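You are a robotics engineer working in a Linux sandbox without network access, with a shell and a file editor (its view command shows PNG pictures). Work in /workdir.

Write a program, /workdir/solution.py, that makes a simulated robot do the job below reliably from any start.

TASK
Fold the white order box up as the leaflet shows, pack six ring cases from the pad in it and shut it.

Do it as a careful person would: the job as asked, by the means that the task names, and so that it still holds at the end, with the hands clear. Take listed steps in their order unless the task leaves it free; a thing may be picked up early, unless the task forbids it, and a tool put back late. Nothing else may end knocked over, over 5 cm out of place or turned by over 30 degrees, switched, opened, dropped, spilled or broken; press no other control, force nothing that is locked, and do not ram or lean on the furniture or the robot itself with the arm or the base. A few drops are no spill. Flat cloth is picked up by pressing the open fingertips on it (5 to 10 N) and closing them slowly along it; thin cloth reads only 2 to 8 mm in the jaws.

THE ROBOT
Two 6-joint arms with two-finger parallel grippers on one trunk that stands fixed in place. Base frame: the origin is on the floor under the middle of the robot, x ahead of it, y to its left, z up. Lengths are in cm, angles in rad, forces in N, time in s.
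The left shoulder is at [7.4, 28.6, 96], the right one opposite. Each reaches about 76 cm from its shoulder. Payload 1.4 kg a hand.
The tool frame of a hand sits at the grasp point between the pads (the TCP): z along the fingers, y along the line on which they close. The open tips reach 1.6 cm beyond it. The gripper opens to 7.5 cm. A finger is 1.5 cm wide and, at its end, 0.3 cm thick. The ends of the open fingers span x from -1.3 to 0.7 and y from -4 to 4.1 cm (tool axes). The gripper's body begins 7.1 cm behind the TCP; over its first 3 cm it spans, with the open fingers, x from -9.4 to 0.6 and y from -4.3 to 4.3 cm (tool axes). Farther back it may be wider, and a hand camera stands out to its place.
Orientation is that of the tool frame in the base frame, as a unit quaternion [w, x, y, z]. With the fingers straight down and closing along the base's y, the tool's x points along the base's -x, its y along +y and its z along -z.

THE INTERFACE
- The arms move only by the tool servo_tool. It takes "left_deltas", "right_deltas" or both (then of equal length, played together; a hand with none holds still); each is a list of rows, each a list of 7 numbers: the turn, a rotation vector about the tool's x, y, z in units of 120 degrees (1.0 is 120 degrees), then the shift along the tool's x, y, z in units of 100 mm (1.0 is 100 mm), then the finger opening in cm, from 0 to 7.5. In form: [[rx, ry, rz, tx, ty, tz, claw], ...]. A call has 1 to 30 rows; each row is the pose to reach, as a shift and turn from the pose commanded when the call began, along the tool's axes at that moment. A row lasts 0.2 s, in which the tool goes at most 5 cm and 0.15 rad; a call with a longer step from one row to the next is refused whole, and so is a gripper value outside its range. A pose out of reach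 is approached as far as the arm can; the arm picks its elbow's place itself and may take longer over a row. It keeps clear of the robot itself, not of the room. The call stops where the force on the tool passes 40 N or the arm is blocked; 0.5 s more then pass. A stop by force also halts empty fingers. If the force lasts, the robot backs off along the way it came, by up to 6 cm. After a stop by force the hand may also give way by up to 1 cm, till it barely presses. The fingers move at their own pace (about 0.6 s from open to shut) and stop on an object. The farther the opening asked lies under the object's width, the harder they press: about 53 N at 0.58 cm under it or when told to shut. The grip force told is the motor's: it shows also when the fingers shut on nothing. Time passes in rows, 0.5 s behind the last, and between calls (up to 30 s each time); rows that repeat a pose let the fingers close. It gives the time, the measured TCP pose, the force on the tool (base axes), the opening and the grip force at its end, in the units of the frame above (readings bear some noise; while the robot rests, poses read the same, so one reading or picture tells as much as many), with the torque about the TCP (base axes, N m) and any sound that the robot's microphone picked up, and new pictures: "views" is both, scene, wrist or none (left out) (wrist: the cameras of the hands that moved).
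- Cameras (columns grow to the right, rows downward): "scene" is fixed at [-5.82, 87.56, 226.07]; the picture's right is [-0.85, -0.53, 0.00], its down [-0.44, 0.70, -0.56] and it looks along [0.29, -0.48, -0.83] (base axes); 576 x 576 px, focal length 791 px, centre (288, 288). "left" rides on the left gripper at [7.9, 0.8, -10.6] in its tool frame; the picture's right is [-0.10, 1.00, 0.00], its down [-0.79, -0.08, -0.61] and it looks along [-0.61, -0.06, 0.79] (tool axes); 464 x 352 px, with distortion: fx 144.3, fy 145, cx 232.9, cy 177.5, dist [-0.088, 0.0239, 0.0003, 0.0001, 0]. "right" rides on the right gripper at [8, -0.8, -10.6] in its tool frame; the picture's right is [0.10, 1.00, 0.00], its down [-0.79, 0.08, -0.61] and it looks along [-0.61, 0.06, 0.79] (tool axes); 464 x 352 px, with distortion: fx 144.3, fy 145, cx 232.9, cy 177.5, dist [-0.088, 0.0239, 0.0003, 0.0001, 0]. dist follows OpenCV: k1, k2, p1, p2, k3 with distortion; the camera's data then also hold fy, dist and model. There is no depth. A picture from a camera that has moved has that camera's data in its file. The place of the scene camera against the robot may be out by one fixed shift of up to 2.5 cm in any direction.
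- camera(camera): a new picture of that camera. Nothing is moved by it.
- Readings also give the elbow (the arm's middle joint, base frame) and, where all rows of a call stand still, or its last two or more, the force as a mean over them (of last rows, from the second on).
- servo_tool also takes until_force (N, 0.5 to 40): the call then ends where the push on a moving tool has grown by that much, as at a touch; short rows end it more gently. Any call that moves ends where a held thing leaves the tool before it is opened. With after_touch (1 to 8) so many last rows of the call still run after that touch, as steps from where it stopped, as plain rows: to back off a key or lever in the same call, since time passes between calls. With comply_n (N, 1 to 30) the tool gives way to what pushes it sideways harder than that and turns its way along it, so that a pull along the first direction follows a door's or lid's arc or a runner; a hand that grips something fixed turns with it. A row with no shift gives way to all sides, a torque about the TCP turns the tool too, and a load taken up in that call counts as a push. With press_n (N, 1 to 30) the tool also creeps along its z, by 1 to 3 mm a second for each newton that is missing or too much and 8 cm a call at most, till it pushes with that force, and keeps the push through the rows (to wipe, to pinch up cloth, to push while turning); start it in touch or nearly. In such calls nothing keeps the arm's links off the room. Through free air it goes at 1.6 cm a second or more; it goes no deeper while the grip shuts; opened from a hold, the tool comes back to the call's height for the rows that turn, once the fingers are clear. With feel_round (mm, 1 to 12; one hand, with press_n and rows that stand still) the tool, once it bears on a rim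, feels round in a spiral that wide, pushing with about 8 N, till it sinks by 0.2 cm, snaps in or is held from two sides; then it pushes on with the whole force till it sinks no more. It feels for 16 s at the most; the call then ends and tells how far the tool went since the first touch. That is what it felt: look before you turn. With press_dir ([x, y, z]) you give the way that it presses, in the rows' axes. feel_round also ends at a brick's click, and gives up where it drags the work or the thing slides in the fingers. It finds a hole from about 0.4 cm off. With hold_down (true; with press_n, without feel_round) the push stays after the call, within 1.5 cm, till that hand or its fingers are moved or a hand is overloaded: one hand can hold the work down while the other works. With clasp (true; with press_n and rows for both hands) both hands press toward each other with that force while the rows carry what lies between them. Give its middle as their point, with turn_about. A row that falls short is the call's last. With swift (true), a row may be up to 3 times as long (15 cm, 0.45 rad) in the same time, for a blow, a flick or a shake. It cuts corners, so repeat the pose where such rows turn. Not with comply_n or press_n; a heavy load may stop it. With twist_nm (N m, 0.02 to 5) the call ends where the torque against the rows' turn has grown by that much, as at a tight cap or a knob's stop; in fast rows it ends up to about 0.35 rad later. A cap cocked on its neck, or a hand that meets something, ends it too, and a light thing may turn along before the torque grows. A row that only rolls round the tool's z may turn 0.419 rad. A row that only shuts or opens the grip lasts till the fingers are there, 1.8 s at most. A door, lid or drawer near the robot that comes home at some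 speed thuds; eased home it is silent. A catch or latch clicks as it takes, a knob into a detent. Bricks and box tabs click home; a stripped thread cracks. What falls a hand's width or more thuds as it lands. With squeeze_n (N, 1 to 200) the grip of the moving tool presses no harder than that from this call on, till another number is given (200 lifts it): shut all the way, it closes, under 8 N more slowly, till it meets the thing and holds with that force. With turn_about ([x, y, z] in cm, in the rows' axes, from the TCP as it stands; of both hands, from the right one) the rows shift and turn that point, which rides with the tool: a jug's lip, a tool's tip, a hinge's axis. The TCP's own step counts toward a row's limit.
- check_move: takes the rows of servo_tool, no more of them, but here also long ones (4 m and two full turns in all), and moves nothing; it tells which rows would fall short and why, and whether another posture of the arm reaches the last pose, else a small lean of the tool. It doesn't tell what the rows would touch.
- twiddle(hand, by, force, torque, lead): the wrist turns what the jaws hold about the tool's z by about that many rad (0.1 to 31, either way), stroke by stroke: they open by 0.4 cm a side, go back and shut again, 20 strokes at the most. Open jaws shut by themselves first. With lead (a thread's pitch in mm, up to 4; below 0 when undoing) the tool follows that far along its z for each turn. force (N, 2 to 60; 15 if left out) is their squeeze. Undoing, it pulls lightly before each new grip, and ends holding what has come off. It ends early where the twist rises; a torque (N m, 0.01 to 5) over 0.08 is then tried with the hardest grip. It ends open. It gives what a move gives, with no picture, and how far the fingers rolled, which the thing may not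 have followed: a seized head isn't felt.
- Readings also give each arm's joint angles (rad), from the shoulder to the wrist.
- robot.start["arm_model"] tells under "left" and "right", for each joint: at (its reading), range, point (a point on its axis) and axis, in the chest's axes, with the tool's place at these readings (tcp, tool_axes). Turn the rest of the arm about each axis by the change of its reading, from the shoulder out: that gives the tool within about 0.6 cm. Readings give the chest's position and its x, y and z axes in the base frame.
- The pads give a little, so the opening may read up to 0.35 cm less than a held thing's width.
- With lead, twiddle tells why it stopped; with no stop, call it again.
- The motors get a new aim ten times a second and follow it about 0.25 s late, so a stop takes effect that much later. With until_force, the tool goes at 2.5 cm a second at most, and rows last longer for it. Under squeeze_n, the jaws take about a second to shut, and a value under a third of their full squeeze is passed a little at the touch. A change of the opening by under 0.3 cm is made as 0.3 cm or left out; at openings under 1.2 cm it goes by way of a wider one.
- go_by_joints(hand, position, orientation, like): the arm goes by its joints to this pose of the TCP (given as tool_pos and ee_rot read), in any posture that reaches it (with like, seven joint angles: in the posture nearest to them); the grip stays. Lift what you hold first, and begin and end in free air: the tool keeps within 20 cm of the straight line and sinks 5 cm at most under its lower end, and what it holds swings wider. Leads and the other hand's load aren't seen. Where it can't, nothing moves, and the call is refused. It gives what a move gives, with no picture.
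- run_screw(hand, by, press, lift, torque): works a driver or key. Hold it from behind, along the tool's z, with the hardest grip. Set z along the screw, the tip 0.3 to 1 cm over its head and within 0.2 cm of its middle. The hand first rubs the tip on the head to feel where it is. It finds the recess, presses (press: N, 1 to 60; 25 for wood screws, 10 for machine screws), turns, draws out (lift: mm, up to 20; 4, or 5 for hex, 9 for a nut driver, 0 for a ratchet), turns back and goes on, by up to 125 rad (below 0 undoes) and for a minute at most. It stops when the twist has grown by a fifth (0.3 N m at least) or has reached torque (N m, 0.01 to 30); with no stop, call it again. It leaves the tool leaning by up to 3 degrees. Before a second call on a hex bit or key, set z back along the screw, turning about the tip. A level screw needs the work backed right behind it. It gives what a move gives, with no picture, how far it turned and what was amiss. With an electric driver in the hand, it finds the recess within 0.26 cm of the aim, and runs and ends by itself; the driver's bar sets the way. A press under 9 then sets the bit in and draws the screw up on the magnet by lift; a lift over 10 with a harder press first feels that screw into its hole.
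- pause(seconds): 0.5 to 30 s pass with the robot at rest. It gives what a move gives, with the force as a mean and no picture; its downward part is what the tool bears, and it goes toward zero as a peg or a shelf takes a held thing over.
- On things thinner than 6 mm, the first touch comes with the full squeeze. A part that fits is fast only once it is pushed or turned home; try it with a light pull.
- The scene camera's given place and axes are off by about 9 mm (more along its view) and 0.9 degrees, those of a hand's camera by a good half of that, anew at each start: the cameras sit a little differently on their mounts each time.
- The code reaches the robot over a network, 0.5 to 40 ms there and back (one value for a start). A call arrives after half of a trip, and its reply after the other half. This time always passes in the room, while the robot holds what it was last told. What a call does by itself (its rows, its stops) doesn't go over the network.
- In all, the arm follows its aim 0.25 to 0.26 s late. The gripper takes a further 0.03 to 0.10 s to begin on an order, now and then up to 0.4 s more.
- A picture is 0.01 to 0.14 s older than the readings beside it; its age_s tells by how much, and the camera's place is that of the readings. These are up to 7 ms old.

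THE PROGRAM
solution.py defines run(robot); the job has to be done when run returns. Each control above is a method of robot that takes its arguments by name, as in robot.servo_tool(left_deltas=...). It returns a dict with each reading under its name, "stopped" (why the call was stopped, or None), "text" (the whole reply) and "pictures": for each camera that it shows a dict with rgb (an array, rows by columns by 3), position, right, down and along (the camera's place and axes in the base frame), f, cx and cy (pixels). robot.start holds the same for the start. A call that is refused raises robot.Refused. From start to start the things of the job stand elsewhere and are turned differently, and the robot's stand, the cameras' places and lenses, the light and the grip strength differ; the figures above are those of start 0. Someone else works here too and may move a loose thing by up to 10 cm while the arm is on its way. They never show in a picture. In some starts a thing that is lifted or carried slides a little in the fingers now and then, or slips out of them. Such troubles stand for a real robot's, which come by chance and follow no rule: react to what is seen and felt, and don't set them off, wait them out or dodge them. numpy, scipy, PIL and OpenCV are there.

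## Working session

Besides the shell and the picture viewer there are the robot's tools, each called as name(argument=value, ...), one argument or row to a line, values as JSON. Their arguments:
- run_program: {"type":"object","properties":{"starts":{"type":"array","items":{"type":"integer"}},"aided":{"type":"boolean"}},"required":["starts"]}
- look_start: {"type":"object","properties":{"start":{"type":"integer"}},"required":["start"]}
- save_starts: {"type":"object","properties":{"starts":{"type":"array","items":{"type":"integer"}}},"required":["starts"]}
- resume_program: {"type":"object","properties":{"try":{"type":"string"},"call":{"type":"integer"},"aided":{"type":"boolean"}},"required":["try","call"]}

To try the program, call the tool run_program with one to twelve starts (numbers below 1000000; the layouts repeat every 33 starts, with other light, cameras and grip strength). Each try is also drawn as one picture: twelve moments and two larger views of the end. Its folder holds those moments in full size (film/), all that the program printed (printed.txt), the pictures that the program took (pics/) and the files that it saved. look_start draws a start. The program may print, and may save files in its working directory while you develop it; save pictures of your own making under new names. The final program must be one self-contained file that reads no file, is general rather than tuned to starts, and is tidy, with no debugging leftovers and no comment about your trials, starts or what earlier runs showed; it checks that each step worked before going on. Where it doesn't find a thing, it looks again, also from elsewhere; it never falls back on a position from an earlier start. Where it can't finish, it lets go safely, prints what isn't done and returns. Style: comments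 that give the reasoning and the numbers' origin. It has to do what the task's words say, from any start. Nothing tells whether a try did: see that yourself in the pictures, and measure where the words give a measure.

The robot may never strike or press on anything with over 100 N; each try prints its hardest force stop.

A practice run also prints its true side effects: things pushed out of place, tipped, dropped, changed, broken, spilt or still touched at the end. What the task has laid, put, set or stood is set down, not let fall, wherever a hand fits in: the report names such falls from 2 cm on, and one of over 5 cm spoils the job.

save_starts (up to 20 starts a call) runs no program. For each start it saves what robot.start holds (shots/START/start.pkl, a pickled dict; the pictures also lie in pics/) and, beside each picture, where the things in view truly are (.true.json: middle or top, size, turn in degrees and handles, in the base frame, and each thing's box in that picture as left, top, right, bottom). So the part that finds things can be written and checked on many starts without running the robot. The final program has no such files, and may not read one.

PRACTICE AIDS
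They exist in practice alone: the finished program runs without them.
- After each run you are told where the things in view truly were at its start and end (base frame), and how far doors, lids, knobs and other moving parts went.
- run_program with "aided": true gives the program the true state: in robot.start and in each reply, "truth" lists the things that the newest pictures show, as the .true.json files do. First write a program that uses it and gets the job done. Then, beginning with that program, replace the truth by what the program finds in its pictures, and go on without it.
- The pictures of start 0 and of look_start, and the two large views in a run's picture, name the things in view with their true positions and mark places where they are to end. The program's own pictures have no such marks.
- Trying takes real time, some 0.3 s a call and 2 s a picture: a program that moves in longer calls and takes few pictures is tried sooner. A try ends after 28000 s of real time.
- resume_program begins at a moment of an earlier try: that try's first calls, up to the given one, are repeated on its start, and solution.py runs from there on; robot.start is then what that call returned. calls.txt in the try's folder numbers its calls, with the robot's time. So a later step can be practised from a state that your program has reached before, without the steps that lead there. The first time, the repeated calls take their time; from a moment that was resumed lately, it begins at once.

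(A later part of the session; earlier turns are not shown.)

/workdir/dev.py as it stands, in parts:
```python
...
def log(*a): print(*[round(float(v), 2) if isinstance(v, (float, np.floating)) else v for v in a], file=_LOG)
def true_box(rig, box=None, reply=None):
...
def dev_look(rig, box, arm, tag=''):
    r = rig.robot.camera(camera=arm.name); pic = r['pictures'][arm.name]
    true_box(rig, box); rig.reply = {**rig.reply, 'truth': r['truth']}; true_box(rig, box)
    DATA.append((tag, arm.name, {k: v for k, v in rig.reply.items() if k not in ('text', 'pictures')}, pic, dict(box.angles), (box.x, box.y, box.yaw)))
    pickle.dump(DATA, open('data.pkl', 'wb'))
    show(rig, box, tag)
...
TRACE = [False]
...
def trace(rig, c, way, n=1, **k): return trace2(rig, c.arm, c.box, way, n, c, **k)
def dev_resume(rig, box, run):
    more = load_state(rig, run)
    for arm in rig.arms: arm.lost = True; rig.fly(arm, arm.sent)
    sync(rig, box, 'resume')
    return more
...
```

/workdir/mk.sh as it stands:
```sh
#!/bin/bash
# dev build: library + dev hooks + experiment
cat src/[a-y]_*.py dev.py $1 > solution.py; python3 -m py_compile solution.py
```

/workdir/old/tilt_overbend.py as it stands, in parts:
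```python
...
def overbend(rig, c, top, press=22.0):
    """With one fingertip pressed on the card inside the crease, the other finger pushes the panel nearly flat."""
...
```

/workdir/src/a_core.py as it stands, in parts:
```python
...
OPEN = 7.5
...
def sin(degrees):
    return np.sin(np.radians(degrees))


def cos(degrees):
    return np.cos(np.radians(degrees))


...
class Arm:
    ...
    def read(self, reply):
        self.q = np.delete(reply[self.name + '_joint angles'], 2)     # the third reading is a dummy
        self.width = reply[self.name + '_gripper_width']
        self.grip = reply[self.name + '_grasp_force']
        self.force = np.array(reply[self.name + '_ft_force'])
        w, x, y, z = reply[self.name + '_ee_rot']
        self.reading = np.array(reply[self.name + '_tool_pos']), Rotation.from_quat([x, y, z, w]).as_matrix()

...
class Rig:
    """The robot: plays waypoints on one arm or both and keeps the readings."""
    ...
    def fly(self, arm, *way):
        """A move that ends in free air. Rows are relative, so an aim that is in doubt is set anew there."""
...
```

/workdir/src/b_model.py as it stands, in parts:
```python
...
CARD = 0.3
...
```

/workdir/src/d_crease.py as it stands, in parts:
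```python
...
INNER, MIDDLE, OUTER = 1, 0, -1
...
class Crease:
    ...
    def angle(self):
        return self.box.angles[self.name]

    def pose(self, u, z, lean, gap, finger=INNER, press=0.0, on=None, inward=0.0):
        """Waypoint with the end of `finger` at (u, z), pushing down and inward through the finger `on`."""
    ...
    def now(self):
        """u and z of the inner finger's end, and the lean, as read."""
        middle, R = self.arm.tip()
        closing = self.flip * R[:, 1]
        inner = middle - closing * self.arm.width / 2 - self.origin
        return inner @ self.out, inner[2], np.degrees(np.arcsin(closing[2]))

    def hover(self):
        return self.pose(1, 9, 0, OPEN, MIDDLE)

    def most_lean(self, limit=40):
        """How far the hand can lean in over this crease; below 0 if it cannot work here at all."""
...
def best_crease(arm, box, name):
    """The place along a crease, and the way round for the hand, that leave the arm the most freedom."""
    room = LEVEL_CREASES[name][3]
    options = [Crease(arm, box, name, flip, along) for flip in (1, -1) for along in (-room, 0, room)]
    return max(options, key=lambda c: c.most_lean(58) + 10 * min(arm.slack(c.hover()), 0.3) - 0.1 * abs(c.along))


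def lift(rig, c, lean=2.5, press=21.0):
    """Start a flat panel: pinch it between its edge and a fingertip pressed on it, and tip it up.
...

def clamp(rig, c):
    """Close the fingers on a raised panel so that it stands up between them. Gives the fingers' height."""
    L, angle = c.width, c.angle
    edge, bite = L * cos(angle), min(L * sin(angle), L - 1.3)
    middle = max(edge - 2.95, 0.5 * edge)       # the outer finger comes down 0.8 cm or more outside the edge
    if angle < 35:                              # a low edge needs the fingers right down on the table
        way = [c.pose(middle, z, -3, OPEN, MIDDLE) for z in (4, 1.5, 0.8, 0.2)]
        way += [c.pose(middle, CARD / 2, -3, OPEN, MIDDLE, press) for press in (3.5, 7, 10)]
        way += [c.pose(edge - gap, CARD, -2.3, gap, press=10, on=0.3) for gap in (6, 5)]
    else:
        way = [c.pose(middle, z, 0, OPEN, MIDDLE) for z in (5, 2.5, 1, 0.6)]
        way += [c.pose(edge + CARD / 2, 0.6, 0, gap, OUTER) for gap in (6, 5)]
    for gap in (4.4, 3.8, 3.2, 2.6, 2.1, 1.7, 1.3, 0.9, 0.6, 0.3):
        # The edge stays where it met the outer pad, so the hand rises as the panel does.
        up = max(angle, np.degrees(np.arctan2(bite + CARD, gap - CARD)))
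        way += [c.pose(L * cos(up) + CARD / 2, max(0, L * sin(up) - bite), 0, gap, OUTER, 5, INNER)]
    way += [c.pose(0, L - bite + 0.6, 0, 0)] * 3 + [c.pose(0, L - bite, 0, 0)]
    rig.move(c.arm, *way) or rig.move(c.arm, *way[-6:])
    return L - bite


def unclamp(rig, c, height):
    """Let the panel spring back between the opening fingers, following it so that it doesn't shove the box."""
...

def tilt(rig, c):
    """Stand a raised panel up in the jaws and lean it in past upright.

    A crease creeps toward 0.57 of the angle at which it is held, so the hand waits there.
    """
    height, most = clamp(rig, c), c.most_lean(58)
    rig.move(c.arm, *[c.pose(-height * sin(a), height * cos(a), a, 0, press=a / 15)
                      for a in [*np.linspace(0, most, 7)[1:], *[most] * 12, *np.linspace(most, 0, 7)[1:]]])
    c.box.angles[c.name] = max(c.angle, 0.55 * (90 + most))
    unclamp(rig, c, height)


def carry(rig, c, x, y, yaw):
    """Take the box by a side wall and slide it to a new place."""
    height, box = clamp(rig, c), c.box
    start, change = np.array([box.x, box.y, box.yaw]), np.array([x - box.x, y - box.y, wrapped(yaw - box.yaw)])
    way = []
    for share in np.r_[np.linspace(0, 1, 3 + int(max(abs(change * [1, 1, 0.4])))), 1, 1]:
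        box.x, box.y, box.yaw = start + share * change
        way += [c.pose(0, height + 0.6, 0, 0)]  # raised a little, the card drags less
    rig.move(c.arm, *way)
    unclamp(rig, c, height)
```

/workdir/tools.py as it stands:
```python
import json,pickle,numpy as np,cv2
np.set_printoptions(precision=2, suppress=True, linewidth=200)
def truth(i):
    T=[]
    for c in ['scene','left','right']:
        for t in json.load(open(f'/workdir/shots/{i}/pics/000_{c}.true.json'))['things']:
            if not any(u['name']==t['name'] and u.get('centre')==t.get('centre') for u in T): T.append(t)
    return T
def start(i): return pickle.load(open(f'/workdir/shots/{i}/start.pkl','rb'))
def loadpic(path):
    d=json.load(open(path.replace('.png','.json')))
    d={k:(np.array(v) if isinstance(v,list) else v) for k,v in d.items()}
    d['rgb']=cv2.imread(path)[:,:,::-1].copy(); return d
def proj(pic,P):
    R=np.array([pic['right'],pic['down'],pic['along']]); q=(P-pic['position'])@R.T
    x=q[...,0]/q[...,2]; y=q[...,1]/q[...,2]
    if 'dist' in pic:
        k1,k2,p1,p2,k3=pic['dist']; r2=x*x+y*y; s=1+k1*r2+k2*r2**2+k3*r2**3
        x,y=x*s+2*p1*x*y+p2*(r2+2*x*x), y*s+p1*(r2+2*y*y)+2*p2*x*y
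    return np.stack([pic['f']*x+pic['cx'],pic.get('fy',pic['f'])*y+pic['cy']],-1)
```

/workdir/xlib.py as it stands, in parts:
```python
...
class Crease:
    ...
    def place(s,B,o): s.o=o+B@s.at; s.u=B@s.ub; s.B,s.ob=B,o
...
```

```bash
cd /workdir && sed 's/?.*//' runs/060_start11/log.txt; tail -2 runs/060_start11/calls.txt
```

```text
state from /workdir/runs/052_start11/state.pkl
   resync left [0. 0. 0. 0. 0. 0.] [0. 0. 0. 0. 0. 0.] 122.8
   resync right [0. 0. 0. 0. 0. 0.] [-0.  0. -0.  0.  0.  0.] 124.2
resume t 124.2 box 39.5 14.1 0.0 rs=79 
inner -1 0 t 127.2 box 39.5 14.1 0.0 ls=67 rs=79 
  lift g 15.3 -0.05 -2.32
inner -1 0 t 136.8 box 39.5 14.4 0.0 iw=18 ls=67 rs=79 
left back ear t 157.7 box 39.5 14.4 0.0 iw=18 ls=58 lbe=88 rs=79 
right back ear t 169.0 box 39.5 14.4 0.0 iw=18 ls=58 lbe=88 rs=79 rbe=82 
left front ear t 193.2 box 39.5 14.4 0.0 iw=14 ls=56 lfe=88 lbe=88 rs=66 rbe=82 
right front ear t 204.5 box 39.5 14.4 0.0 iw=14 ls=56 lfe=88 lbe=88 rs=64 rfe=86 rbe=82 
front 0 0
     [  8.5   4.  -34.9] w 4.03 g 0.1 F [-0.  0.  0.]  mv [0. 0.] 0.0 
     [  8.    2.8 -35. ] w 4.03 g 0.0 F [-1. -1.  1.]  mv [0. 0.] 0.0 
     [  5.5   4.  -36. ] w 4.03 g 1.3 F [-1. -3. -1.] fw=3 wt=2 iw=23 mv [0. 0.] 0.0 
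     [  4.    6.8 -36.2] w 4.03 g 0.9 F [-1. -1. -4.] fw=16 wt=7 iw=31 mv [0. 0.] 0.0 
     [  2.2   9.1 -35.6] w 4.03 g 1.1 F [-1. -3. -2.] fw=35 wt=7 iw=31 mv [0. 0.] 0.0 
     [ -0.9  11.2 -36.3] w 4.03 g 1.1 F [-3. -3.  1.] fw=59 wt=7 iw=31 mv [0. 0.] 0.0 
     [ -4.   11.9 -37.2] w 4.03 g 0.6 F [-1. -4. -1.] fw=78 wt=7 iw=31 mv [0. 0.] 0.0 
     [ -6.2  11.5 -37.6] w 4.03 g 0.2 F [-2. -3.  1.] fw=92 wt=7 iw=31 lfe=100 rfe=98 mv [0. 0.] 0.0 
     [ -6.2  11.5 -37.6] w 4.03 g 0.0 F [-1. -4.  1.] fw=92 wt=7 iw=31 lfe=100 rfe=98 mv [0. 0.] 0.0 
     [ -6.2  11.5 -37.6] w 4.03 g 0.2 F [ 0. -3.  1.] fw=92 wt=7 iw=31 lfe=100 rfe=99 mv [0.  0.1] 0.0 
     [ -1.2  10.  -34.6] w 4.03 g 0.0 F [1. 0. 0.] fw=67 wt=3 iw=23 mv [0.  0.1] 0.0 
     [  4.7  14.1 -34.6] w 4.03 g 0.2 F [-2.  0. -2.] fw=49 iw=20 mv [0.  0.1] 0.0 
raised t 225.0 box 39.5 14.5 0.0 fw=49 iw=20 ls=57 lfe=88 lbe=88 rs=64 rfe=86 rbe=82 
raised t 225.0 box 39.5 14.5 0.0 fw=49 iw=20 ls=57 lfe=88 lbe=88 rs=64 rfe=86 rbe=82 
front 0 -3
     [  6.3   7.6 -40. ] w 5.04 g 0.0 F [-2. -0.  1.]  mv [0. 0.] 0.0 
     [  1.8   8.9 -41. ] w 5.04 g 0.0 F [-3. -2.  2.] fw=71 mv [0. 0.] 0.0 
     [ -1.3   9.9 -42.1] w 5.54 g 0.1 F [-3. -2. -0.] fw=85 wt=4 iw=25 mv [0. 0.] 0.0 
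     [ -3.    9.4 -41.9] w 5.54 g 0.6 F [-2. -2.  2.] fw=91 wt=6 iw=31 lfe=99 rfe=97 mv [0. 0.] 0.0 
     [ -4.5   8.  -37.2] w 5.54 g 0.9 F [-2. -1.  4.] fw=97 wt=10 iw=40 ls=59 lfe=113 rs=68 rfe=110 mv [0. 0.] 0.0 
     [ -5.    6.6 -28. ] w 5.08 g 1.9 F [-2. -2.  8.] fw=102 wt=14 iw=49 ls=64 lfe=128 rs=66 rfe=131 mv [0. 0.] 0.0 
     [ -4.8   5.9 -18.9] w 4.14 g 0.9 F [-4. -5. 10.] fw=105 wt=14 iw=54 ls=67 lfe=140 rs=66 rfe=141 mv [0. 0.] 0.0 
     [-3.9  5.4 -9.9] w 2.74 g 0.7 F [-3. -2.  8.] fw=108 wt=14 iw=62 ls=64 lfe=150 rfe=150 mv [0. 0.] 0.0 
     [-3.1  5.5 -5.3] w 1.48 g 1.4 F [-2. -2.  9.] fw=108 wt=13 iw=58 ls=62 lfe=147 rfe=147 mv [0. 0.] 0.0 
     [-2.4  5.6 -5.4] w 0.58 g 1.0 F [ 0.  2. 11.] fw=109 wt=11 iw=53 ls=61 lfe=146 rs=62 rfe=148 mv [0. 0.] 0.0 
     [-2.4  5.6 -5.4] w 0.58 g 0.8 F [ 0.  2. 10.] fw=109 wt=11 iw=53 ls=60 lfe=145 rs=62 rfe=147 mv [0. 0.] 0.0 
     [-2.7  5.6 -4.4] w 1.98 g 0.8 F [-2. -1.  8.] fw=111 wt=11 iw=52 ls=59 lfe=147 rs=60 rfe=149 mv [0. 0.] 0.0 
     [-2.   6.7 -0.8] w 2.95 g 0.0 F [2. 1. 2.] fw=103 wt=4 iw=35 lfe=120 rs=58 rfe=121 mv [0. 0.] 0.0 
     [-1.6  9.5  0.2] w 2.99 g 0.0 F [-2. -3. -0.] fw=88 iw=33 lfe=93 rfe=92 mv [0. 0.] 0.0 
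rolled t 240.1 box 39.5 14.5 0.0 fw=88 wt=2 iw=33 ls=57 lfe=93 lbe=88 rs=63 rfe=92 rbe=82 
rolled t 240.1 box 39.5 14.5 0.0 fw=88 wt=2 iw=33 ls=57 lfe=93 lbe=88 rs=63 rfe=92 rbe=82 
end t 247.0 box 39.5 14.4 0.0 fw=88 wt=2 iw=33 ls=57 lfe=93 lbe=88 rs=63 rfe=92 rbe=82 
133 245.2 s servo_tool
134 247.0 s servo_tool
```

```bash
cd /workdir
python3 - <<'E'
s=open('src/d_crease.py').read()
s=s.replace('''def clamp(rig, c):''','''def clamp(rig, c, bite=3.6):''').replace("min(L * sin(angle), L - 1.3)","min(L * sin(angle), L - 1.3, bite)")
s=s.replace('''        way = [c.pose(middle, z, 0, OPEN, MIDDLE) for z in (5, 2.5, 1, 0.6)]
        way += [c.pose(edge + CARD / 2, 0.6, 0, gap, OUTER) for gap in (6, 5)]''','''        low = max(0.6, L * sin(angle) - bite)
        way = [c.pose(middle, low + z, 0, OPEN, MIDDLE) for z in (4.4, 2, 0.5, 0)]
        way += [c.pose(edge + CARD / 2, low, 0, gap, OUTER) for gap in (6, 5)]''')
a=s.index('def tilt('); b=s.index('def carry(')
s=s[:a]+'''def overbend(rig, c, press=14.0):
    """Fold a raised panel right over onto the card, since a crease springs back to 0.57 of its angle.

    The jaws lean it in as far as the wrist allows. Then they open a little and the outer fingertip presses it
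    down, while the inner one stays at its edge so that the box cannot slide away. The same way leads back.
    """
    r, most = clamp(rig, c, 1.9), c.most_lean(52)

    def at(angle, lean, force):
        gap = CARD + 0.3 + (c.width - r) * sin(angle - 90 - lean) if angle - 90 > lean else 0
        gap += np.interp(angle, [155, 175], [0, 1])
        return c.pose(r * cos(angle) + CARD / 2 * sin(angle), r * sin(angle) + CARD / 2 * (1 - cos(angle)),
                      lean, gap, OUTER, force)

    leaning = [at(90 + a, a, 10 * a / most) for a in np.linspace(0, most, 8)[1:]]
    pressing = [at(90 + most + s * (85 - most), most * (1 - s), press) for s in np.linspace(0, 1, 8)[1:]]
    trace(rig, c, leaning + leaning[-1:] + pressing + pressing[-1:] * 6 + pressing[::-1] + leaning[::-1] + [c.pose(0, r, 0, 0)] * 2, 2)
    c.box.angles[c.name] = 92
    unclamp(rig, c, r)


'''+s[b:]
open('src/d_crease.py','w').write(s)
E
cat > exp24.py <<'E'

def run(robot):
    rig = Rig(robot); box = true_box(rig); L, R = rig.left, rig.right
    more = dev_resume(rig, box, '052_start11'); edge = more['edge']
    box.angles.update({'left side': 69, 'right side': 79})
    TRACE[0] = True
    for name in ('right side', 'left side'):
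        c = best_crease(L, box, name); rig.fly(L, c.hover()); dev_look(rig, box, L, '%s %d %d lean %d' % (name, c.flip, c.along, c.most_lean(52)))
        overbend(rig, c); dev_look(rig, box, L, name)
E
./mk.sh exp24.py; V=1 POSE=39.5,14,0,70 python3 mock.py 11
```

```text
11 calls 46 t 58.0
```

resume_program(
  try="runs/052_start11",
  call=52,
  aided=true,
)

```text
start 11: the program ran to its end; ended at 187 s after 52 calls; force stops 0; side effects: none; picture: runs/061_start11/film.png
truly, at the start (base frame, cm): white order box middle [46.7, 11.7, 75.1], turned 11.0 degrees; ring case middle [47.0, -24.7, 76.9], turned -17.0 degrees; white order box inside top [46.6, 11.8, 75.3], turned 11.0 degrees; ring case middle [44.4, -32.8, 76.9], turned -22.0 degrees; ring case middle [49.6, -16.6, 76.9], turned -14.0 degrees; ring case middle [42.0, -14.2, 76.9], turned -21.0 degrees; ring case middle [36.8, -30.4, 76.9], turned -15.0 degrees; ring case middle [39.4, -22.3, 76.9], turned -13.0 degrees; white order box left front ear middle [36.4, -1.3, 75.1], turned to -0.0 degrees (shut 90.0, open 0.0); white order box left side middle [34.3, 9.2, 75.1], turned to 0.0 degrees (shut 90.0, open 0.0); white order box left back ear middle [32.2, 19.6, 75.1], turned to 0.0 degrees (shut 90.0, open 0.0); white order box front wall middle [48.7, 1.3, 75.1], turned to -0.0 degrees (shut 90.0, open 0.0); white order box wall top middle [49.3, -1.5, 75.1], turned to 0.0 degrees (shut 90.0, open 0.0); white order box inner wall middle [49.8, -4.2, 75.1], turned to 0.0 degrees (shut 90.0, open 0.0); pad middle [43.2, -23.5, 75.3], turned -18.0 degrees; white order box back wall middle [44.6, 22.1, 75.1], turned to -0.0 degrees (shut 90.0, open 0.0)
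truly, at the end (base frame, cm): white order box middle [39.5, 12.8, 75.2], turned 1.0 degrees; ring case middle [47.0, -24.7, 76.9], turned -17.0 degrees; white order box inside top [39.5, 13.0, 75.3], turned 1.0 degrees; ring case middle [44.4, -32.8, 76.9], turned -22.0 degrees; ring case middle [49.6, -16.6, 76.9], turned -14.0 degrees; ring case middle [42.0, -14.2, 76.9], turned -21.0 degrees; ring case middle [36.8, -30.4, 76.9], turned -15.0 degrees; ring case middle [39.4, -22.3, 76.9], turned -13.0 degrees; white order box left back ear middle [28.7, 23.3, 77.5], turned to 0.5 degrees (shut 90.0, open 0.0); white order box left side middle [28.7, 12.7, 77.5], turned to 76.1 degrees (shut 90.0, open 0.0); white order box back wall middle [39.4, 23.4, 75.1], turned to 0.0 degrees (shut 90.0, open 0.0); white order box left front ear middle [28.8, 2.0, 77.5], turned to -1.2 degrees (shut 90.0, open 0.0); white order box left lid wing middle [27.7, 33.7, 75.2], turned to 0.4 degrees (shut 90.0, open 0.0); white order box lid middle [39.3, 33.5, 75.1], turned to -0.0 degrees (shut 90.0, open 0.0); white order box front wall middle [39.6, 2.2, 75.1], turned to -0.0 degrees (shut 90.0, open 0.0); white order box right back ear middle [50.1, 23.5, 77.5], turned to -1.0 degrees (shut 90.0, open 0.0)
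truly, parts that move: white order box left front ear turns from 90 (shut) to 0 (open) degrees: -0 at the start, -3.3 to -0 on the way, -1.2 at the end; white order box left side turns from 90 (shut) to 0 (open) degrees: 0 at the start, 0 to 138.4 on the way, 76.1 at the end; white order box left back ear turns from 90 (shut) to 0 (open) degrees: 0 at the start, -5 to 0.8 on the way, 0.5 at the end; white order box front wall turns from 90 (shut) to 0 (open) degrees: -0 at the start, -0 to 0.2 on the way, -0 at the end; white order box wall top turns from 90 (shut) to 0 (open) degrees: 0 at the start, 0 to 0.1 on the way, 0.1 at the end; white order box inner wall turns from 90 (shut) to 0 (open) degrees: 0 at the start, 0 to 0 on the way, 0 at the end; white order box back wall turns from 90 (shut) to 0 (open) degrees: -0 at the start, -0.1 to 0.8 on the way, 0 at the end; white order box right side turns from 90 (shut) to 0 (open) degrees: 79.4 at the start, 79.3 to 134.2 on the way, 79.4 at the end
```

```bash
cd /workdir && sed 's/?.*//' runs/061_start11/log.txt
```

```text
state from /workdir/runs/052_start11/state.pkl
   resync left [0. 0. 0. 0. 0. 0.] [0. 0. 0. 0. 0. 0.] 122.8
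   resync right [0. 0. 0. 0. 0. 0.] [-0.  0. -0.  0.  0.  0.] 124.2
resume t 124.2 box 39.5 14.1 0.0 rs=79 
right side 1 0 lean 52 t 125.1 box 39.5 14.1 0.0 ls=69 rs=79 
     [-1.4  2.2 13.5] w 0.65 g 1.3 F [ 3. -1.  0.] rs=95 mv [-1.2  0. ] 0.0 
     [-3.2  0.6 25.5] w 0.54 g 0.1 F [ 3. -1.  1.] rs=110 mv [-2.9  0.3] -1.0 
     [-3.5  0.6 39.6] w 0.22 g 55.1 F [ 2. -2.  6.] ls=67 rs=128 mv [-3.   0.4] -1.0 
     [-3.6  0.5 47. ] w 0.22 g 55.0 F [ 1. -1. 12.] ls=67 rs=134 mv [-3.   0.4] -1.0 
     [-3.8  0.4 36.8] w 1.33 g 0.0 F [ 2.  0. 12.] rs=112 mv [-3.1  0.3] -1.0 
     [-3.9  0.3 24.7] w 2.27 g 0.0 F [ 3.  2. 11.] rs=90 mv [-3.2  0.3] -1.0 
     [-4.1  0.2 11.9] w 3.13 g 0.0 F [ 3.  1. 11.]  mv [-3.4  0.3] -1.0 
     [-4.2  0.2  5.1] w 3.46 g 0.0 F [ 3.  1. 11.]  mv [-3.5  0.2] -1.0 
     [-4.2  0.2  5.1] w 3.46 g 0.1 F [ 3.  0. 11.]  mv [-3.5  0.2] -1.0 
     [-4.2  0.2  5.1] w 3.46 g 0.0 F [ 3.  1. 12.]  mv [-3.5  0.2] -1.0 
     [-4.1  0.2  5.2] w 3.46 g 0.0 F [ 3.  2. 11.]  mv [-3.5  0.2] -1.0 
     [-4.2  0.3 17. ] w 2.74 g 0.0 F [ 8.  0. 12.]  mv [-3.5  0.2] -1.0 
     [-4.1  0.3 28.9] w 1.73 g 0.0 F [ 0. -1. 16.] rs=101 mv [-3.5  0.2] -1.0 
     [-4.1  0.3 41.4] w 0.97 g 0.0 F [-1. -1. 13.] ls=67 rs=121 mv [-3.5  0.2] -1.0 
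     [-3.7  0.6 40.9] w 0.32 g 10.6 F [-2. -1.  7.] ls=67 rs=128 mv [-3.4  0.2] -1.0 
     [-3.8  0.7 25.3] w 0.61 g 0.6 F [0. 1. 1.] rs=108 mv [-3.6  0.3] -1.0 
     [-2.3  1.8 12.1] w 0.54 g 0.7 F [ 1.  0. -1.] rs=95 mv [-2.3 -0.1] 0.0 
     [-0.2  3.2  0.1] w 0.22 g 54.9 F [-2.  2.  0.] rs=85 mv [-0.2 -0.5] 0.0 
     [-0.2  3.2 -0. ] w 0.22 g 55.3 F [-2.  1.  0.] rs=85 mv [-0.2 -0.5] 0.0 
right side t 153.2 box 39.2 13.5 0.0 ls=69 rs=79 
left side 1 -5 lean 52 t 158.7 box 39.2 13.5 0.0 ls=67 rs=79 
     [-1.   2.8 14.7] w 0.54 g 1.2 F [-1.  0.  0.] ls=97 mv [ 0.8 -0.7] 0.0 
     [-2.3  1.7 27.8] w 0.54 g 1.5 F [-0. -1.  2.] ls=111 mv [ 1.8 -0.8] 0.0 
     [-2.7  1.3 42.5] w 0.22 g 54.9 F [-4.  1.  6.] ls=132 mv [ 1.8 -0.8] 0.0 
     [-3.  1. 49.] w 0.22 g 55.4 F [-4.  1.  9.] ls=138 lfe=-3 lbe=-5 mv [ 1.8 -0.8] 0.0 
     [-2.8  0.3 38.9] w 1.37 g 0.0 F [-4.  0. 12.] ls=120 mv [ 1.8 -0.8] 0.0 
     [-2.8  0.3 26.9] w 2.23 g 0.0 F [-1. -1. 10.] ls=100 mv [ 1.8 -0.8] 0.0 
     [-2.8  0.3 14.3] w 3.13 g 0.0 F [-1.  0. 18.] ls=77 mv [ 1.9 -0.8] 0.0 
     [-2.9  0.3  7.9] w 3.46 g 0.0 F [-3.  2. 20.] ls=75 mv [ 1.9 -0.8] 0.0 
     [-2.8  0.3  8.1] w 3.46 g 0.1 F [-3.  0. 19.] ls=75 mv [ 1.9 -0.8] 0.0 
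     [-2.8  0.3  8.1] w 3.46 g 0.1 F [-3.  1. 19.] ls=75 mv [ 1.9 -0.8] 0.0 
     [-2.9  0.3  7.9] w 3.46 g 0.0 F [-4.  1. 18.] ls=75 mv [ 1.9 -0.8] 0.0 
     [-2.9  0.3 19.7] w 2.74 g 0.1 F [-5.  0. 14.] ls=87 mv [ 1.9 -0.8] 0.0 
     [-2.9  0.3 31.9] w 1.76 g 0.1 F [-5.  1. 11.] ls=109 mv [ 1.9 -0.8] 0.0 
     [-2.8  0.4 44.3] w 0.94 g 0.0 F [-6.  1. 10.] ls=128 mv [ 1.9 -0.8] 0.0 
     [-2.4  0.8 43.4] w 0.22 g 55.0 F [ 3. -1.  5.] ls=133 mv [ 2.1 -0.7] 1.0 
     [-3.   1.1 27.6] w 0.65 g 1.3 F [ 2.  0. -0.] ls=110 mv [ 2.9 -0.4] 1.0 
     [-1.5  2.5 14.4] w 0.58 g 0.8 F [ 1. -0. -1.] ls=95 mv [ 1.5 -0.5] 0.0 
     [-0.2  3.   0.4] w 0.22 g 54.5 F [ 2. -0. -1.] ls=87 mv [ 0.2 -0.6] 0.0 
     [-0.2  3.   0.4] w 0.22 g 54.7 F [ 2. -1. -1.] ls=87 mv [ 0.2 -0.6] 0.0 
left side t 186.7 box 39.5 12.8 1.0 ls=76 rs=79 
```

```bash
cd /workdir && sed -i 's/if angle - 90 > lean else 0/if angle > 91 + lean else 0/' src/d_crease.py && ./mk.sh exp24.py
```

```text
(no output)
```

resume_program(
  try="runs/052_start11",
  call=52,
  aided=true,
)

```text
start 11: the program ran to its end; ended at 182 s after 52 calls; force stops 0; side effects: none; picture: runs/062_start11/film.png
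truly, at the start (base frame, cm): white order box middle [46.7, 11.7, 75.1], turned 11.0 degrees; ring case middle [47.0, -24.7, 76.9], turned -17.0 degrees; white order box inside top [46.6, 11.8, 75.3], turned 11.0 degrees; ring case middle [44.4, -32.8, 76.9], turned -22.0 degrees; ring case middle [49.6, -16.6, 76.9], turned -14.0 degrees; ring case middle [42.0, -14.2, 76.9], turned -21.0 degrees; ring case middle [36.8, -30.4, 76.9], turned -15.0 degrees; ring case middle [39.4, -22.3, 76.9], turned -13.0 degrees; white order box left front ear middle [36.4, -1.3, 75.1], turned to -0.0 degrees (shut 90.0, open 0.0); white order box left side middle [34.3, 9.2, 75.1], turned to 0.0 degrees (shut 90.0, open 0.0); white order box left back ear middle [32.2, 19.6, 75.1], turned to 0.0 degrees (shut 90.0, open 0.0); white order box front wall middle [48.7, 1.3, 75.1], turned to -0.0 degrees (shut 90.0, open 0.0); white order box wall top middle [49.3, -1.5, 75.1], turned to 0.0 degrees (shut 90.0, open 0.0); white order box inner wall middle [49.8, -4.2, 75.1], turned to 0.0 degrees (shut 90.0, open 0.0); pad middle [43.2, -23.5, 75.3], turned -18.0 degrees; white order box back wall middle [44.6, 22.1, 75.1], turned to -0.0 degrees (shut 90.0, open 0.0)
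truly, at the end (base frame, cm): white order box middle [39.6, 13.4, 75.2], turned 1.0 degrees; ring case middle [47.0, -24.7, 76.9], turned -17.0 degrees; white order box inside top [39.6, 13.6, 75.3], turned 1.0 degrees; ring case middle [44.4, -32.8, 76.9], turned -22.0 degrees; ring case middle [49.6, -16.6, 76.9], turned -14.0 degrees; ring case middle [42.0, -14.2, 76.9], turned -21.0 degrees; ring case middle [36.8, -30.4, 76.9], turned -15.0 degrees; ring case middle [39.4, -22.3, 76.9], turned -13.0 degrees; white order box left back ear middle [28.7, 23.8, 77.5], turned to -1.0 degrees (shut 90.0, open 0.0); white order box left side middle [28.8, 13.3, 77.5], turned to 76.5 degrees (shut 90.0, open 0.0); white order box back wall middle [39.5, 24.0, 75.2], turned to -0.0 degrees (shut 90.0, open 0.0); white order box left front ear middle [28.9, 2.5, 77.5], turned to -1.2 degrees (shut 90.0, open 0.0); white order box left lid wing middle [27.8, 34.3, 75.2], turned to 0.4 degrees (shut 90.0, open 0.0); white order box lid middle [39.3, 34.1, 75.1], turned to 0.0 degrees (shut 90.0, open 0.0); white order box front wall middle [39.7, 2.8, 75.2], turned to 0.1 degrees (shut 90.0, open 0.0); white order box right back ear middle [50.1, 24.1, 77.5], turned to -1.2 degrees (shut 90.0, open 0.0)
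truly, parts that move: white order box left front ear turns from 90 (shut) to 0 (open) degrees: -0 at the start, -3.9 to -0 on the way, -1.2 at the end; white order box left side turns from 90 (shut) to 0 (open) degrees: 0 at the start, 0 to 139 on the way, 76.5 at the end; white order box left back ear turns from 90 (shut) to 0 (open) degrees: 0 at the start, -7.2 to 1.3 on the way, -1 at the end; white order box front wall turns from 90 (shut) to 0 (open) degrees: -0 at the start, -0 to 0.2 on the way, 0.1 at the end; white order box wall top turns from 90 (shut) to 0 (open) degrees: 0 at the start, 0 to 0 on the way, 0 at the end; white order box inner wall turns from 90 (shut) to 0 (open) degrees: 0 at the start, 0 to 0 on the way, -0 at the end; white order box back wall turns from 90 (shut) to 0 (open) degrees: -0 at the start, -0.2 to 0.8 on the way, -0 at the end; white order box right side turns from 90 (shut) to 0 (open) degrees: 79.4 at the start, 79.4 to 138.5 on the way, 80.2 at the end
```

```bash
cd /workdir && sed 's/?.*//' runs/062_start11/log.txt
```

```text
state from /workdir/runs/052_start11/state.pkl
   resync left [0. 0. 0. 0. 0. 0.] [0. 0. 0. 0. 0. 0.] 122.8
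   resync right [0. 0. 0. 0. 0. 0.] [-0.  0.  0.  0.  0.  0.] 124.2
resume t 124.2 box 39.5 14.1 0.0 rs=79 
right side 1 0 lean 52 t 125.2 box 39.5 14.1 0.0 ls=69 rs=79 
     [-1.7  1.7 11.9] w 0.22 g 55.4 F [ 5. -1. -2.] ls=67 rs=101 mv [-1.4  0.2] 0.0 
     [-2.4  1.4 26.6] w 0.22 g 55.0 F [ 0. -2.  4.] ls=67 rs=116 mv [-1.7  0.4] 0.0 
     [-2.8  1.1 41.4] w 0.22 g 55.0 F [ 1. -1.  5.] ls=67 rs=131 mv [-1.8  0.5] 0.0 
     [-3.1  0.9 48.7] w 0.22 g 55.1 F [-1.  2. 11.] ls=67 rs=138 rfe=-4 rbe=-4 mv [-1.8  0.5] -1.0 
     [-3.5  0.4 37.4] w 1.33 g 0.0 F [ 4. -0.  8.] ls=67 rs=121 mv [-1.9  0.5] -1.0 
     [-3.8  0.3 24.4] w 2.23 g 0.2 F [ 2. -0. 11.] ls=67 rs=100 mv [-2.2  0.4] -1.0 
     [-4.1  0.2 11.8] w 3.13 g 0.3 F [ 3.  1. 10.]  mv [-2.5  0.4] -1.0 
     [-4.1  0.2  5.4] w 3.49 g 0.1 F [ 3.  2. 11.]  mv [-2.6  0.4] -1.0 
     [-4.1  0.2  5.4] w 3.49 g 0.0 F [ 2.  1. 10.]  mv [-2.6  0.4] -1.0 
     [-4.2  0.2  5.3] w 3.49 g 0.1 F [ 2.  1. 12.]  mv [-2.6  0.4] -1.0 
     [-4.1  0.3  5.4] w 3.49 g 0.0 F [ 3.  0. 10.]  mv [-2.6  0.4] -1.0 
     [-4.1  0.3 16.9] w 2.77 g 0.0 F [ 6. -1. 13.] rs=88 mv [-2.6  0.4] -1.0 
     [-4.2  0.3 28.9] w 1.76 g 0.0 F [ 2. -1. 15.] ls=67 rs=110 mv [-2.6  0.4] -1.0 
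     [-4.2  0.3 41.7] w 0.97 g 0.1 F [-1.  1. 16.] ls=67 rs=129 mv [-2.6  0.4] -1.0 
     [-3.3  0.9 41.9] w 0.22 g 55.0 F [-2.  2.  8.] ls=67 rs=132 mv [-2.5  0.3] -1.0 
     [-3.3  1.2 26.1] w 0.22 g 54.7 F [-2. -0.  4.] ls=67 rs=116 mv [-2.8  0.4] -1.0 
     [-2.   1.7 12.2] w 0.22 g 55.0 F [-4.  3. -0.] rs=101 mv [-1.9  0.2] 0.0 
     [-0.2  3.1  0.4] w 0.22 g 55.0 F [-5.  2.  0.] rs=85 mv [-0.2 -0.3] 0.0 
     [-0.2  3.2  0.4] w 0.22 g 55.3 F [-2.  1.  0.] rs=85 mv [-0.2 -0.3] 1.0 
right side t 150.7 box 39.2 13.8 0.0 ls=69 rs=80 
left side 1 -5 lean 52 t 156.2 box 39.2 13.8 0.0 ls=67 rs=80 
     [-0.8  2.7 14. ] w 0.22 g 54.7 F [-3.  0.  1.] ls=102 mv [ 0.5 -0.4] 0.0 
     [-2.1  2.1 27.5] w 0.22 g 54.6 F [-4.  0.  3.] ls=117 mv [ 1.3 -0.4] 1.0 
     [-2.6  1.7 42.7] w 0.22 g 55.5 F [-5.  0.  5.] ls=132 mv [ 1.3 -0.3] 1.0 
     [-2.8  1.4 49.6] w 0.22 g 54.9 F [-4.  1.  9.] ls=139 lfe=-4 lbe=-7 mv [ 1.3 -0.3] 1.0 
     [-3.1  0.3 38.7] w 1.4 g 0.1 F [ 1. -0. 10.] ls=129 mv [ 1.3 -0.3] 1.0 
     [-3.2  0.3 26.4] w 2.23 g 0.0 F [-0. -1. 12.] ls=109 mv [ 1.3 -0.3] 1.0 
     [-3.2  0.3 14.2] w 3.17 g 0.1 F [-1. -0. 16.] ls=88 mv [ 1.3 -0.3] 1.0 
     [-3.1  0.3  6.5] w 3.38 g 0.0 F [-2.  0. 17.] ls=78 mv [ 1.3 -0.3] 1.0 
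     [-3.2  0.3  6.5] w 3.38 g 0.1 F [-3.  2. 18.] ls=78 mv [ 1.3 -0.4] 1.0 
     [-3.2  0.3  6.5] w 3.38 g 0.0 F [-3.  2. 17.] ls=78 mv [ 1.3 -0.4] 1.0 
     [-3.2  0.3  6.5] w 3.38 g 0.0 F [-3.  1. 18.] ls=78 mv [ 1.4 -0.4] 1.0 
     [-3.1  0.2 19.6] w 2.7 g 0.2 F [-4.  2. 13.] ls=98 mv [ 1.4 -0.4] 1.0 
     [-3.1  0.3 31.6] w 1.73 g 0.1 F [-5.  0. 13.] ls=119 mv [ 1.4 -0.4] 1.0 
     [-2.5  0.4 45.3] w 0.94 g 0.0 F [-4. -0. 10.] ls=131 mv [ 1.5 -0.4] 1.0 
     [-2.3  1.  43.8] w 0.22 g 55.2 F [ 2. -1.  5.] ls=133 mv [ 1.8 -0.3] 1.0 
     [-2.4  1.3 27.2] w 0.22 g 55.0 F [ 3. -0. -2.] ls=116 mv [2.2 0. ] 1.0 
     [-1.   2.5 14.5] w 0.22 g 55.0 F [ 2. -0. -1.] ls=101 mv [1. 0.] 1.0 
     [-0.2  2.9  0.3] w 0.22 g 55.0 F [ 2. -0. -0.] ls=86 mv [ 0.2 -0.4] 1.0 
     [-0.2  2.9  0.3] w 0.22 g 54.6 F [ 1. -0. -1.] ls=86 mv [ 0.2 -0.4] 1.0 
left side t 182.2 box 39.6 13.4 1.0 ls=76 rs=80 
```

```bash
cd /workdir && python3 - <<'E'
s=open('src/d_crease.py').read()
s=s.replace("0, gap, OUTER, 5, INNER)]","0, gap, OUTER, 5 * (angle < 35), INNER)]")
s=s.replace("[c.pose(0, L - bite + 0.6, 0, 0)] * 3 + [c.pose(0, L - bite, 0, 0)]","[c.pose(0, L - bite + 0.6 * (angle < 35), 0, 0)] * 3 + [c.pose(0, L - bite, 0, 0)]")
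a=s.index('def overbend('); b=s.index('def carry(')
s=s[:a]+'''def overbend(rig, c):
    """Fold a raised panel right over onto the card, since a crease springs back to 0.57 of its angle.

    The jaws lean it in as far as the wrist allows. Then they open a little and the outer fingertip presses it
    down, steeply enough for friction to keep the box in place. The same way leads back.
    """
    height, most = clamp(rig, c, 1.5), c.most_lean(54)
    leaning = [c.pose(-height * sin(a), height * cos(a), a, 0, press=a / 15) for a in np.linspace(0, most, 8)]
    trace(rig, c, leaning, 8)
    u, z, lean = c.now()
    r = min(z / cos(lean), height)              # from the crease to the fingertips, as the panel truly sits
    hinge = u + r * sin(lean)
    log('  r', r, 'hinge', hinge)

    def at(angle, gap, force):
        return c.pose(hinge + r * cos(angle), CARD / 2 + r * sin(angle), most, gap, OUTER, force, inward=force / 10)

    wide = CARD + 0.1 + (c.width - r) * sin(80 - most)
    way = [at(90 + most, 0, 7), at(90 + most, 0, 9), at(95 + most, wide, 10), at(155, wide, 11), *[at(170, wide, 12)] * 8,
           at(155, wide, 10), *[at(90 + most, 0, 7)] * 2]
    trace(rig, c, way + leaning[::-1], 2)
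    c.box.angles[c.name] = 92
    unclamp(rig, c, height)


'''+s[b:]
open('src/d_crease.py','w').write(s)
E
./mk.sh exp24.py;  V=1 POSE=39.5,14,0,70 python3 mock.py 11
```

```text
Traceback (most recent call last):
  File "/workdir/mock.py", line 50, in <module>
    R=Robot(i); S.run(R); print(i,'calls',R.calls,'t',R.r['t'])
                ~~~~~^^^
  File "/workdir/solution.py", line 917, in run
    overbend(rig, c); dev_look(rig, box, L, name)
    ~~~~~~~~^^^^^^^^
  File "/workdir/solution.py", line 593, in overbend
    trace(rig, c, leaning, 8)
    ~~~~~^^^^^^^^^^^^^^^^^^^^
  File "/workdir/solution.py", line 869, in trace
    def trace(rig, c, way, n=1, **k): return trace2(rig, c.arm, c.box, way, n, c, **k)
                                             ~~~~~~^^^^^^^^^^^^^^^^^^^^^^^^^^^^^^^^^^^
  File "/workdir/solution.py", line 862, in trace2
    ok = rig.move(arm, *way[i:i + (n if TRACE[0] else len(way))], **k)
  File "/workdir/solution.py", line 200, in move
    raise OutOfReach(f'the {arm.name} hand cannot reach')
sol.OutOfReach: the left hand cannot reach
```

resume_program(
  try="runs/052_start11",
  call=52,
  aided=true,
)

```text
start 11: the program crashed; ended at 162 s after 25 calls; force stops 0; side effects: order box left side is still touched; picture: runs/063_start11/film.png
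truly, at the start (base frame, cm): white order box middle [46.7, 11.7, 75.1], turned 11.0 degrees; ring case middle [47.0, -24.7, 76.9], turned -17.0 degrees; white order box inside top [46.6, 11.8, 75.3], turned 11.0 degrees; ring case middle [44.4, -32.8, 76.9], turned -22.0 degrees; ring case middle [49.6, -16.6, 76.9], turned -14.0 degrees; ring case middle [42.0, -14.2, 76.9], turned -21.0 degrees; ring case middle [36.8, -30.4, 76.9], turned -15.0 degrees; ring case middle [39.4, -22.3, 76.9], turned -13.0 degrees; white order box left front ear middle [36.4, -1.3, 75.1], turned to -0.0 degrees (shut 90.0, open 0.0); white order box left side middle [34.3, 9.2, 75.1], turned to 0.0 degrees (shut 90.0, open 0.0); white order box left back ear middle [32.2, 19.6, 75.1], turned to 0.0 degrees (shut 90.0, open 0.0); white order box front wall middle [48.7, 1.3, 75.1], turned to -0.0 degrees (shut 90.0, open 0.0); white order box wall top middle [49.3, -1.5, 75.1], turned to 0.0 degrees (shut 90.0, open 0.0); white order box inner wall middle [49.8, -4.2, 75.1], turned to 0.0 degrees (shut 90.0, open 0.0); pad middle [43.2, -23.5, 75.3], turned -18.0 degrees; white order box back wall middle [44.6, 22.1, 75.1], turned to -0.0 degrees (shut 90.0, open 0.0)
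truly, at the end (base frame, cm): white order box middle [39.3, 13.9, 75.3], turned 0.0 degrees; ring case middle [47.0, -24.7, 76.9], turned -17.0 degrees; white order box inside top [39.3, 14.1, 75.4], turned 0.0 degrees; ring case middle [44.4, -32.8, 76.9], turned -22.0 degrees; ring case middle [49.6, -16.6, 76.9], turned -14.0 degrees; ring case middle [42.0, -14.2, 76.9], turned -21.0 degrees; ring case middle [36.8, -30.4, 76.9], turned -15.0 degrees; ring case middle [39.4, -22.3, 76.9], turned -13.0 degrees; white order box left side middle [29.1, 13.9, 77.8], turned to 88.6 degrees (shut 90.0, open 0.0); white order box left back ear middle [29.2, 24.5, 77.8], turned to 0.8 degrees (shut 90.0, open 0.0); white order box back wall middle [39.3, 24.6, 75.3], turned to -0.3 degrees (shut 90.0, open 0.0); white order box left front ear middle [29.2, 3.2, 77.8], turned to -0.0 degrees (shut 90.0, open 0.0); white order box left lid wing middle [27.7, 35.0, 75.4], turned to 0.4 degrees (shut 90.0, open 0.0); white order box front wall middle [39.4, 3.3, 75.3], turned to 0.2 degrees (shut 90.0, open 0.0); white order box lid middle [39.3, 34.7, 75.3], turned to 0.1 degrees (shut 90.0, open 0.0); white order box right side middle [49.7, 14.0, 77.6], turned to 86.0 degrees (shut 90.0, open 0.0)
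truly, parts that move: white order box left front ear turns from 90 (shut) to 0 (open) degrees: -0 at the start, -0 to -0 on the way, -0 at the end; white order box left side turns from 90 (shut) to 0 (open) degrees: 0 at the start, 0 to 88.6 on the way, 88.6 at the end; white order box left back ear turns from 90 (shut) to 0 (open) degrees: 0 at the start, 0 to 0.8 on the way, 0.8 at the end; white order box front wall turns from 90 (shut) to 0 (open) degrees: -0 at the start, -0 to 0.3 on the way, 0.2 at the end; white order box wall top turns from 90 (shut) to 0 (open) degrees: 0 at the start, 0 to 0 on the way, -0 at the end; white order box inner wall turns from 90 (shut) to 0 (open) degrees: 0 at the start, 0 to 0 on the way, -0 at the end; white order box back wall turns from 90 (shut) to 0 (open) degrees: -0 at the start, -0.5 to -0 on the way, -0.3 at the end; white order box right side turns from 90 (shut) to 0 (open) degrees: 79.4 at the start, 79.4 to 146.8 on the way, 86 at the end
Traceback (most recent call last):
  File "solution.py", line 917, in run
    overbend(rig, c); dev_look(rig, box, L, name)
    ~~~~~~~~^^^^^^^^
  File "solution.py", line 593, in overbend
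    trace(rig, c, leaning, 8)
    ~~~~~^^^^^^^^^^^^^^^^^^^^
  File "solution.py", line 869, in trace
    def trace(rig, c, way, n=1, **k): return trace2(rig, c.arm, c.box, way, n, c, **k)
                                             ~~~~~~^^^^^^^^^^^^^^^^^^^^^^^^^^^^^^^^^^^
  File "solution.py", line 862, in trace2
    ok = rig.move(arm, *way[i:i + (n if TRACE[0] else len(way))], **k)
  File "solution.py", line 200, in move
    raise OutOfReach(f'the {arm.name} hand cannot reach')
<run_path>.OutOfReach: the left hand cannot reach
```

```bash
cd /workdir && sed 's/?.*//' runs/063_start11/log.txt
```

```text
state from /workdir/runs/052_start11/state.pkl
   resync left [0. 0. 0. 0. 0. 0.] [0. 0. 0. 0. 0. 0.] 122.8
   resync right [0. 0. 0. 0. 0. 0.] [-0.  0. -0.  0.  0.  0.] 124.2
resume t 124.2 box 39.5 14.1 0.0 rs=79 
right side 1 0 lean 52 t 125.1 box 39.5 14.1 0.0 ls=69 rs=79 
     [-2.5  2.5 54.4] w 0.25 g 55.3 F [ 0. -2.  8.] ls=67 rs=141 rfe=-5 rbe=-5 mv [ 0.3 -0.1] 0.0 
  r 3.43 hinge 0.29
     [-2.7  2.2 53.9] w 0.22 g 55.0 F [-2. -2. 12.] ls=67 rs=143 rfe=-12 rbe=-12 mv [ 0.3 -0.1] 0.0 
     [-3.3  1.2 54.3] w 1.19 g 5.3 F [-2.  2. 15.] ls=67 rs=144 rfe=-16 rbe=-16 mv [0.4 0. ] 0.0 
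     [-3.1  0.7 55.8] w 1.22 g 5.9 F [ 1. -0. 14.] ls=67 rs=145 rfe=-19 rbe=-20 mv [0.4 0. ] 0.0 
     [-3.1  0.7 55.8] w 1.22 g 5.6 F [-0.  1. 14.] ls=67 rs=146 rfe=-22 rbe=-22 mv [0.4 0. ] 0.0 
     [-3.1  0.7 55.8] w 1.22 g 5.4 F [ 1. -0. 14.] ls=67 rs=146 rfe=-23 rbe=-24 mv [0.4 0. ] 0.0 
     [-3.1  0.7 55.8] w 1.22 g 5.3 F [ 1.  0. 14.] ls=67 rs=147 rfe=-24 rbe=-25 mv [0.4 0. ] 0.0 
     [-2.4  1.8 54.7] w 0.22 g 55.3 F [ 1. -0.  5.] ls=67 rs=145 rfe=-23 rbe=-23 mv [0.2 0. ] 0.0 
     [-2.4  2.  54.9] w 0.22 g 55.2 F [2. 1. 2.] ls=67 rs=145 rfe=-22 rbe=-22 mv [0.2 0. ] 0.0 
     [-1.8  2.6 39.8] w 0.22 g 54.9 F [-1.  1.  1.] ls=67 rs=130 rfe=-9 rbe=-9 mv [ 0.1 -0.1] 1.0 
     [-1.4  2.9 23.6] w 0.22 g 54.6 F [-0.  1.  2.] ls=67 rs=114 rfe=-9 rbe=-9 mv [-0.2 -0.1] 0.0 
     [-0.6  3.3  7.8] w 0.22 g 55.1 F [-6.  2.  0.] ls=67 rs=97 rfe=-9 rbe=-9 mv [-0.3 -0.1] 0.0 
     [-0.3  3.5  0.2] w 0.22 g 54.7 F [-2.  1. -0.] rs=89 rfe=-9 rbe=-9 mv [-0.3  0. ] 0.0 
right side t 146.6 box 39.3 14.2 0.0 ls=69 rs=86 rfe=-9 rbe=-9 
left side 1 -5 lean 52 t 151.8 box 39.3 14.2 0.0 ls=67 rs=86 rfe=-9 rbe=-9 
```

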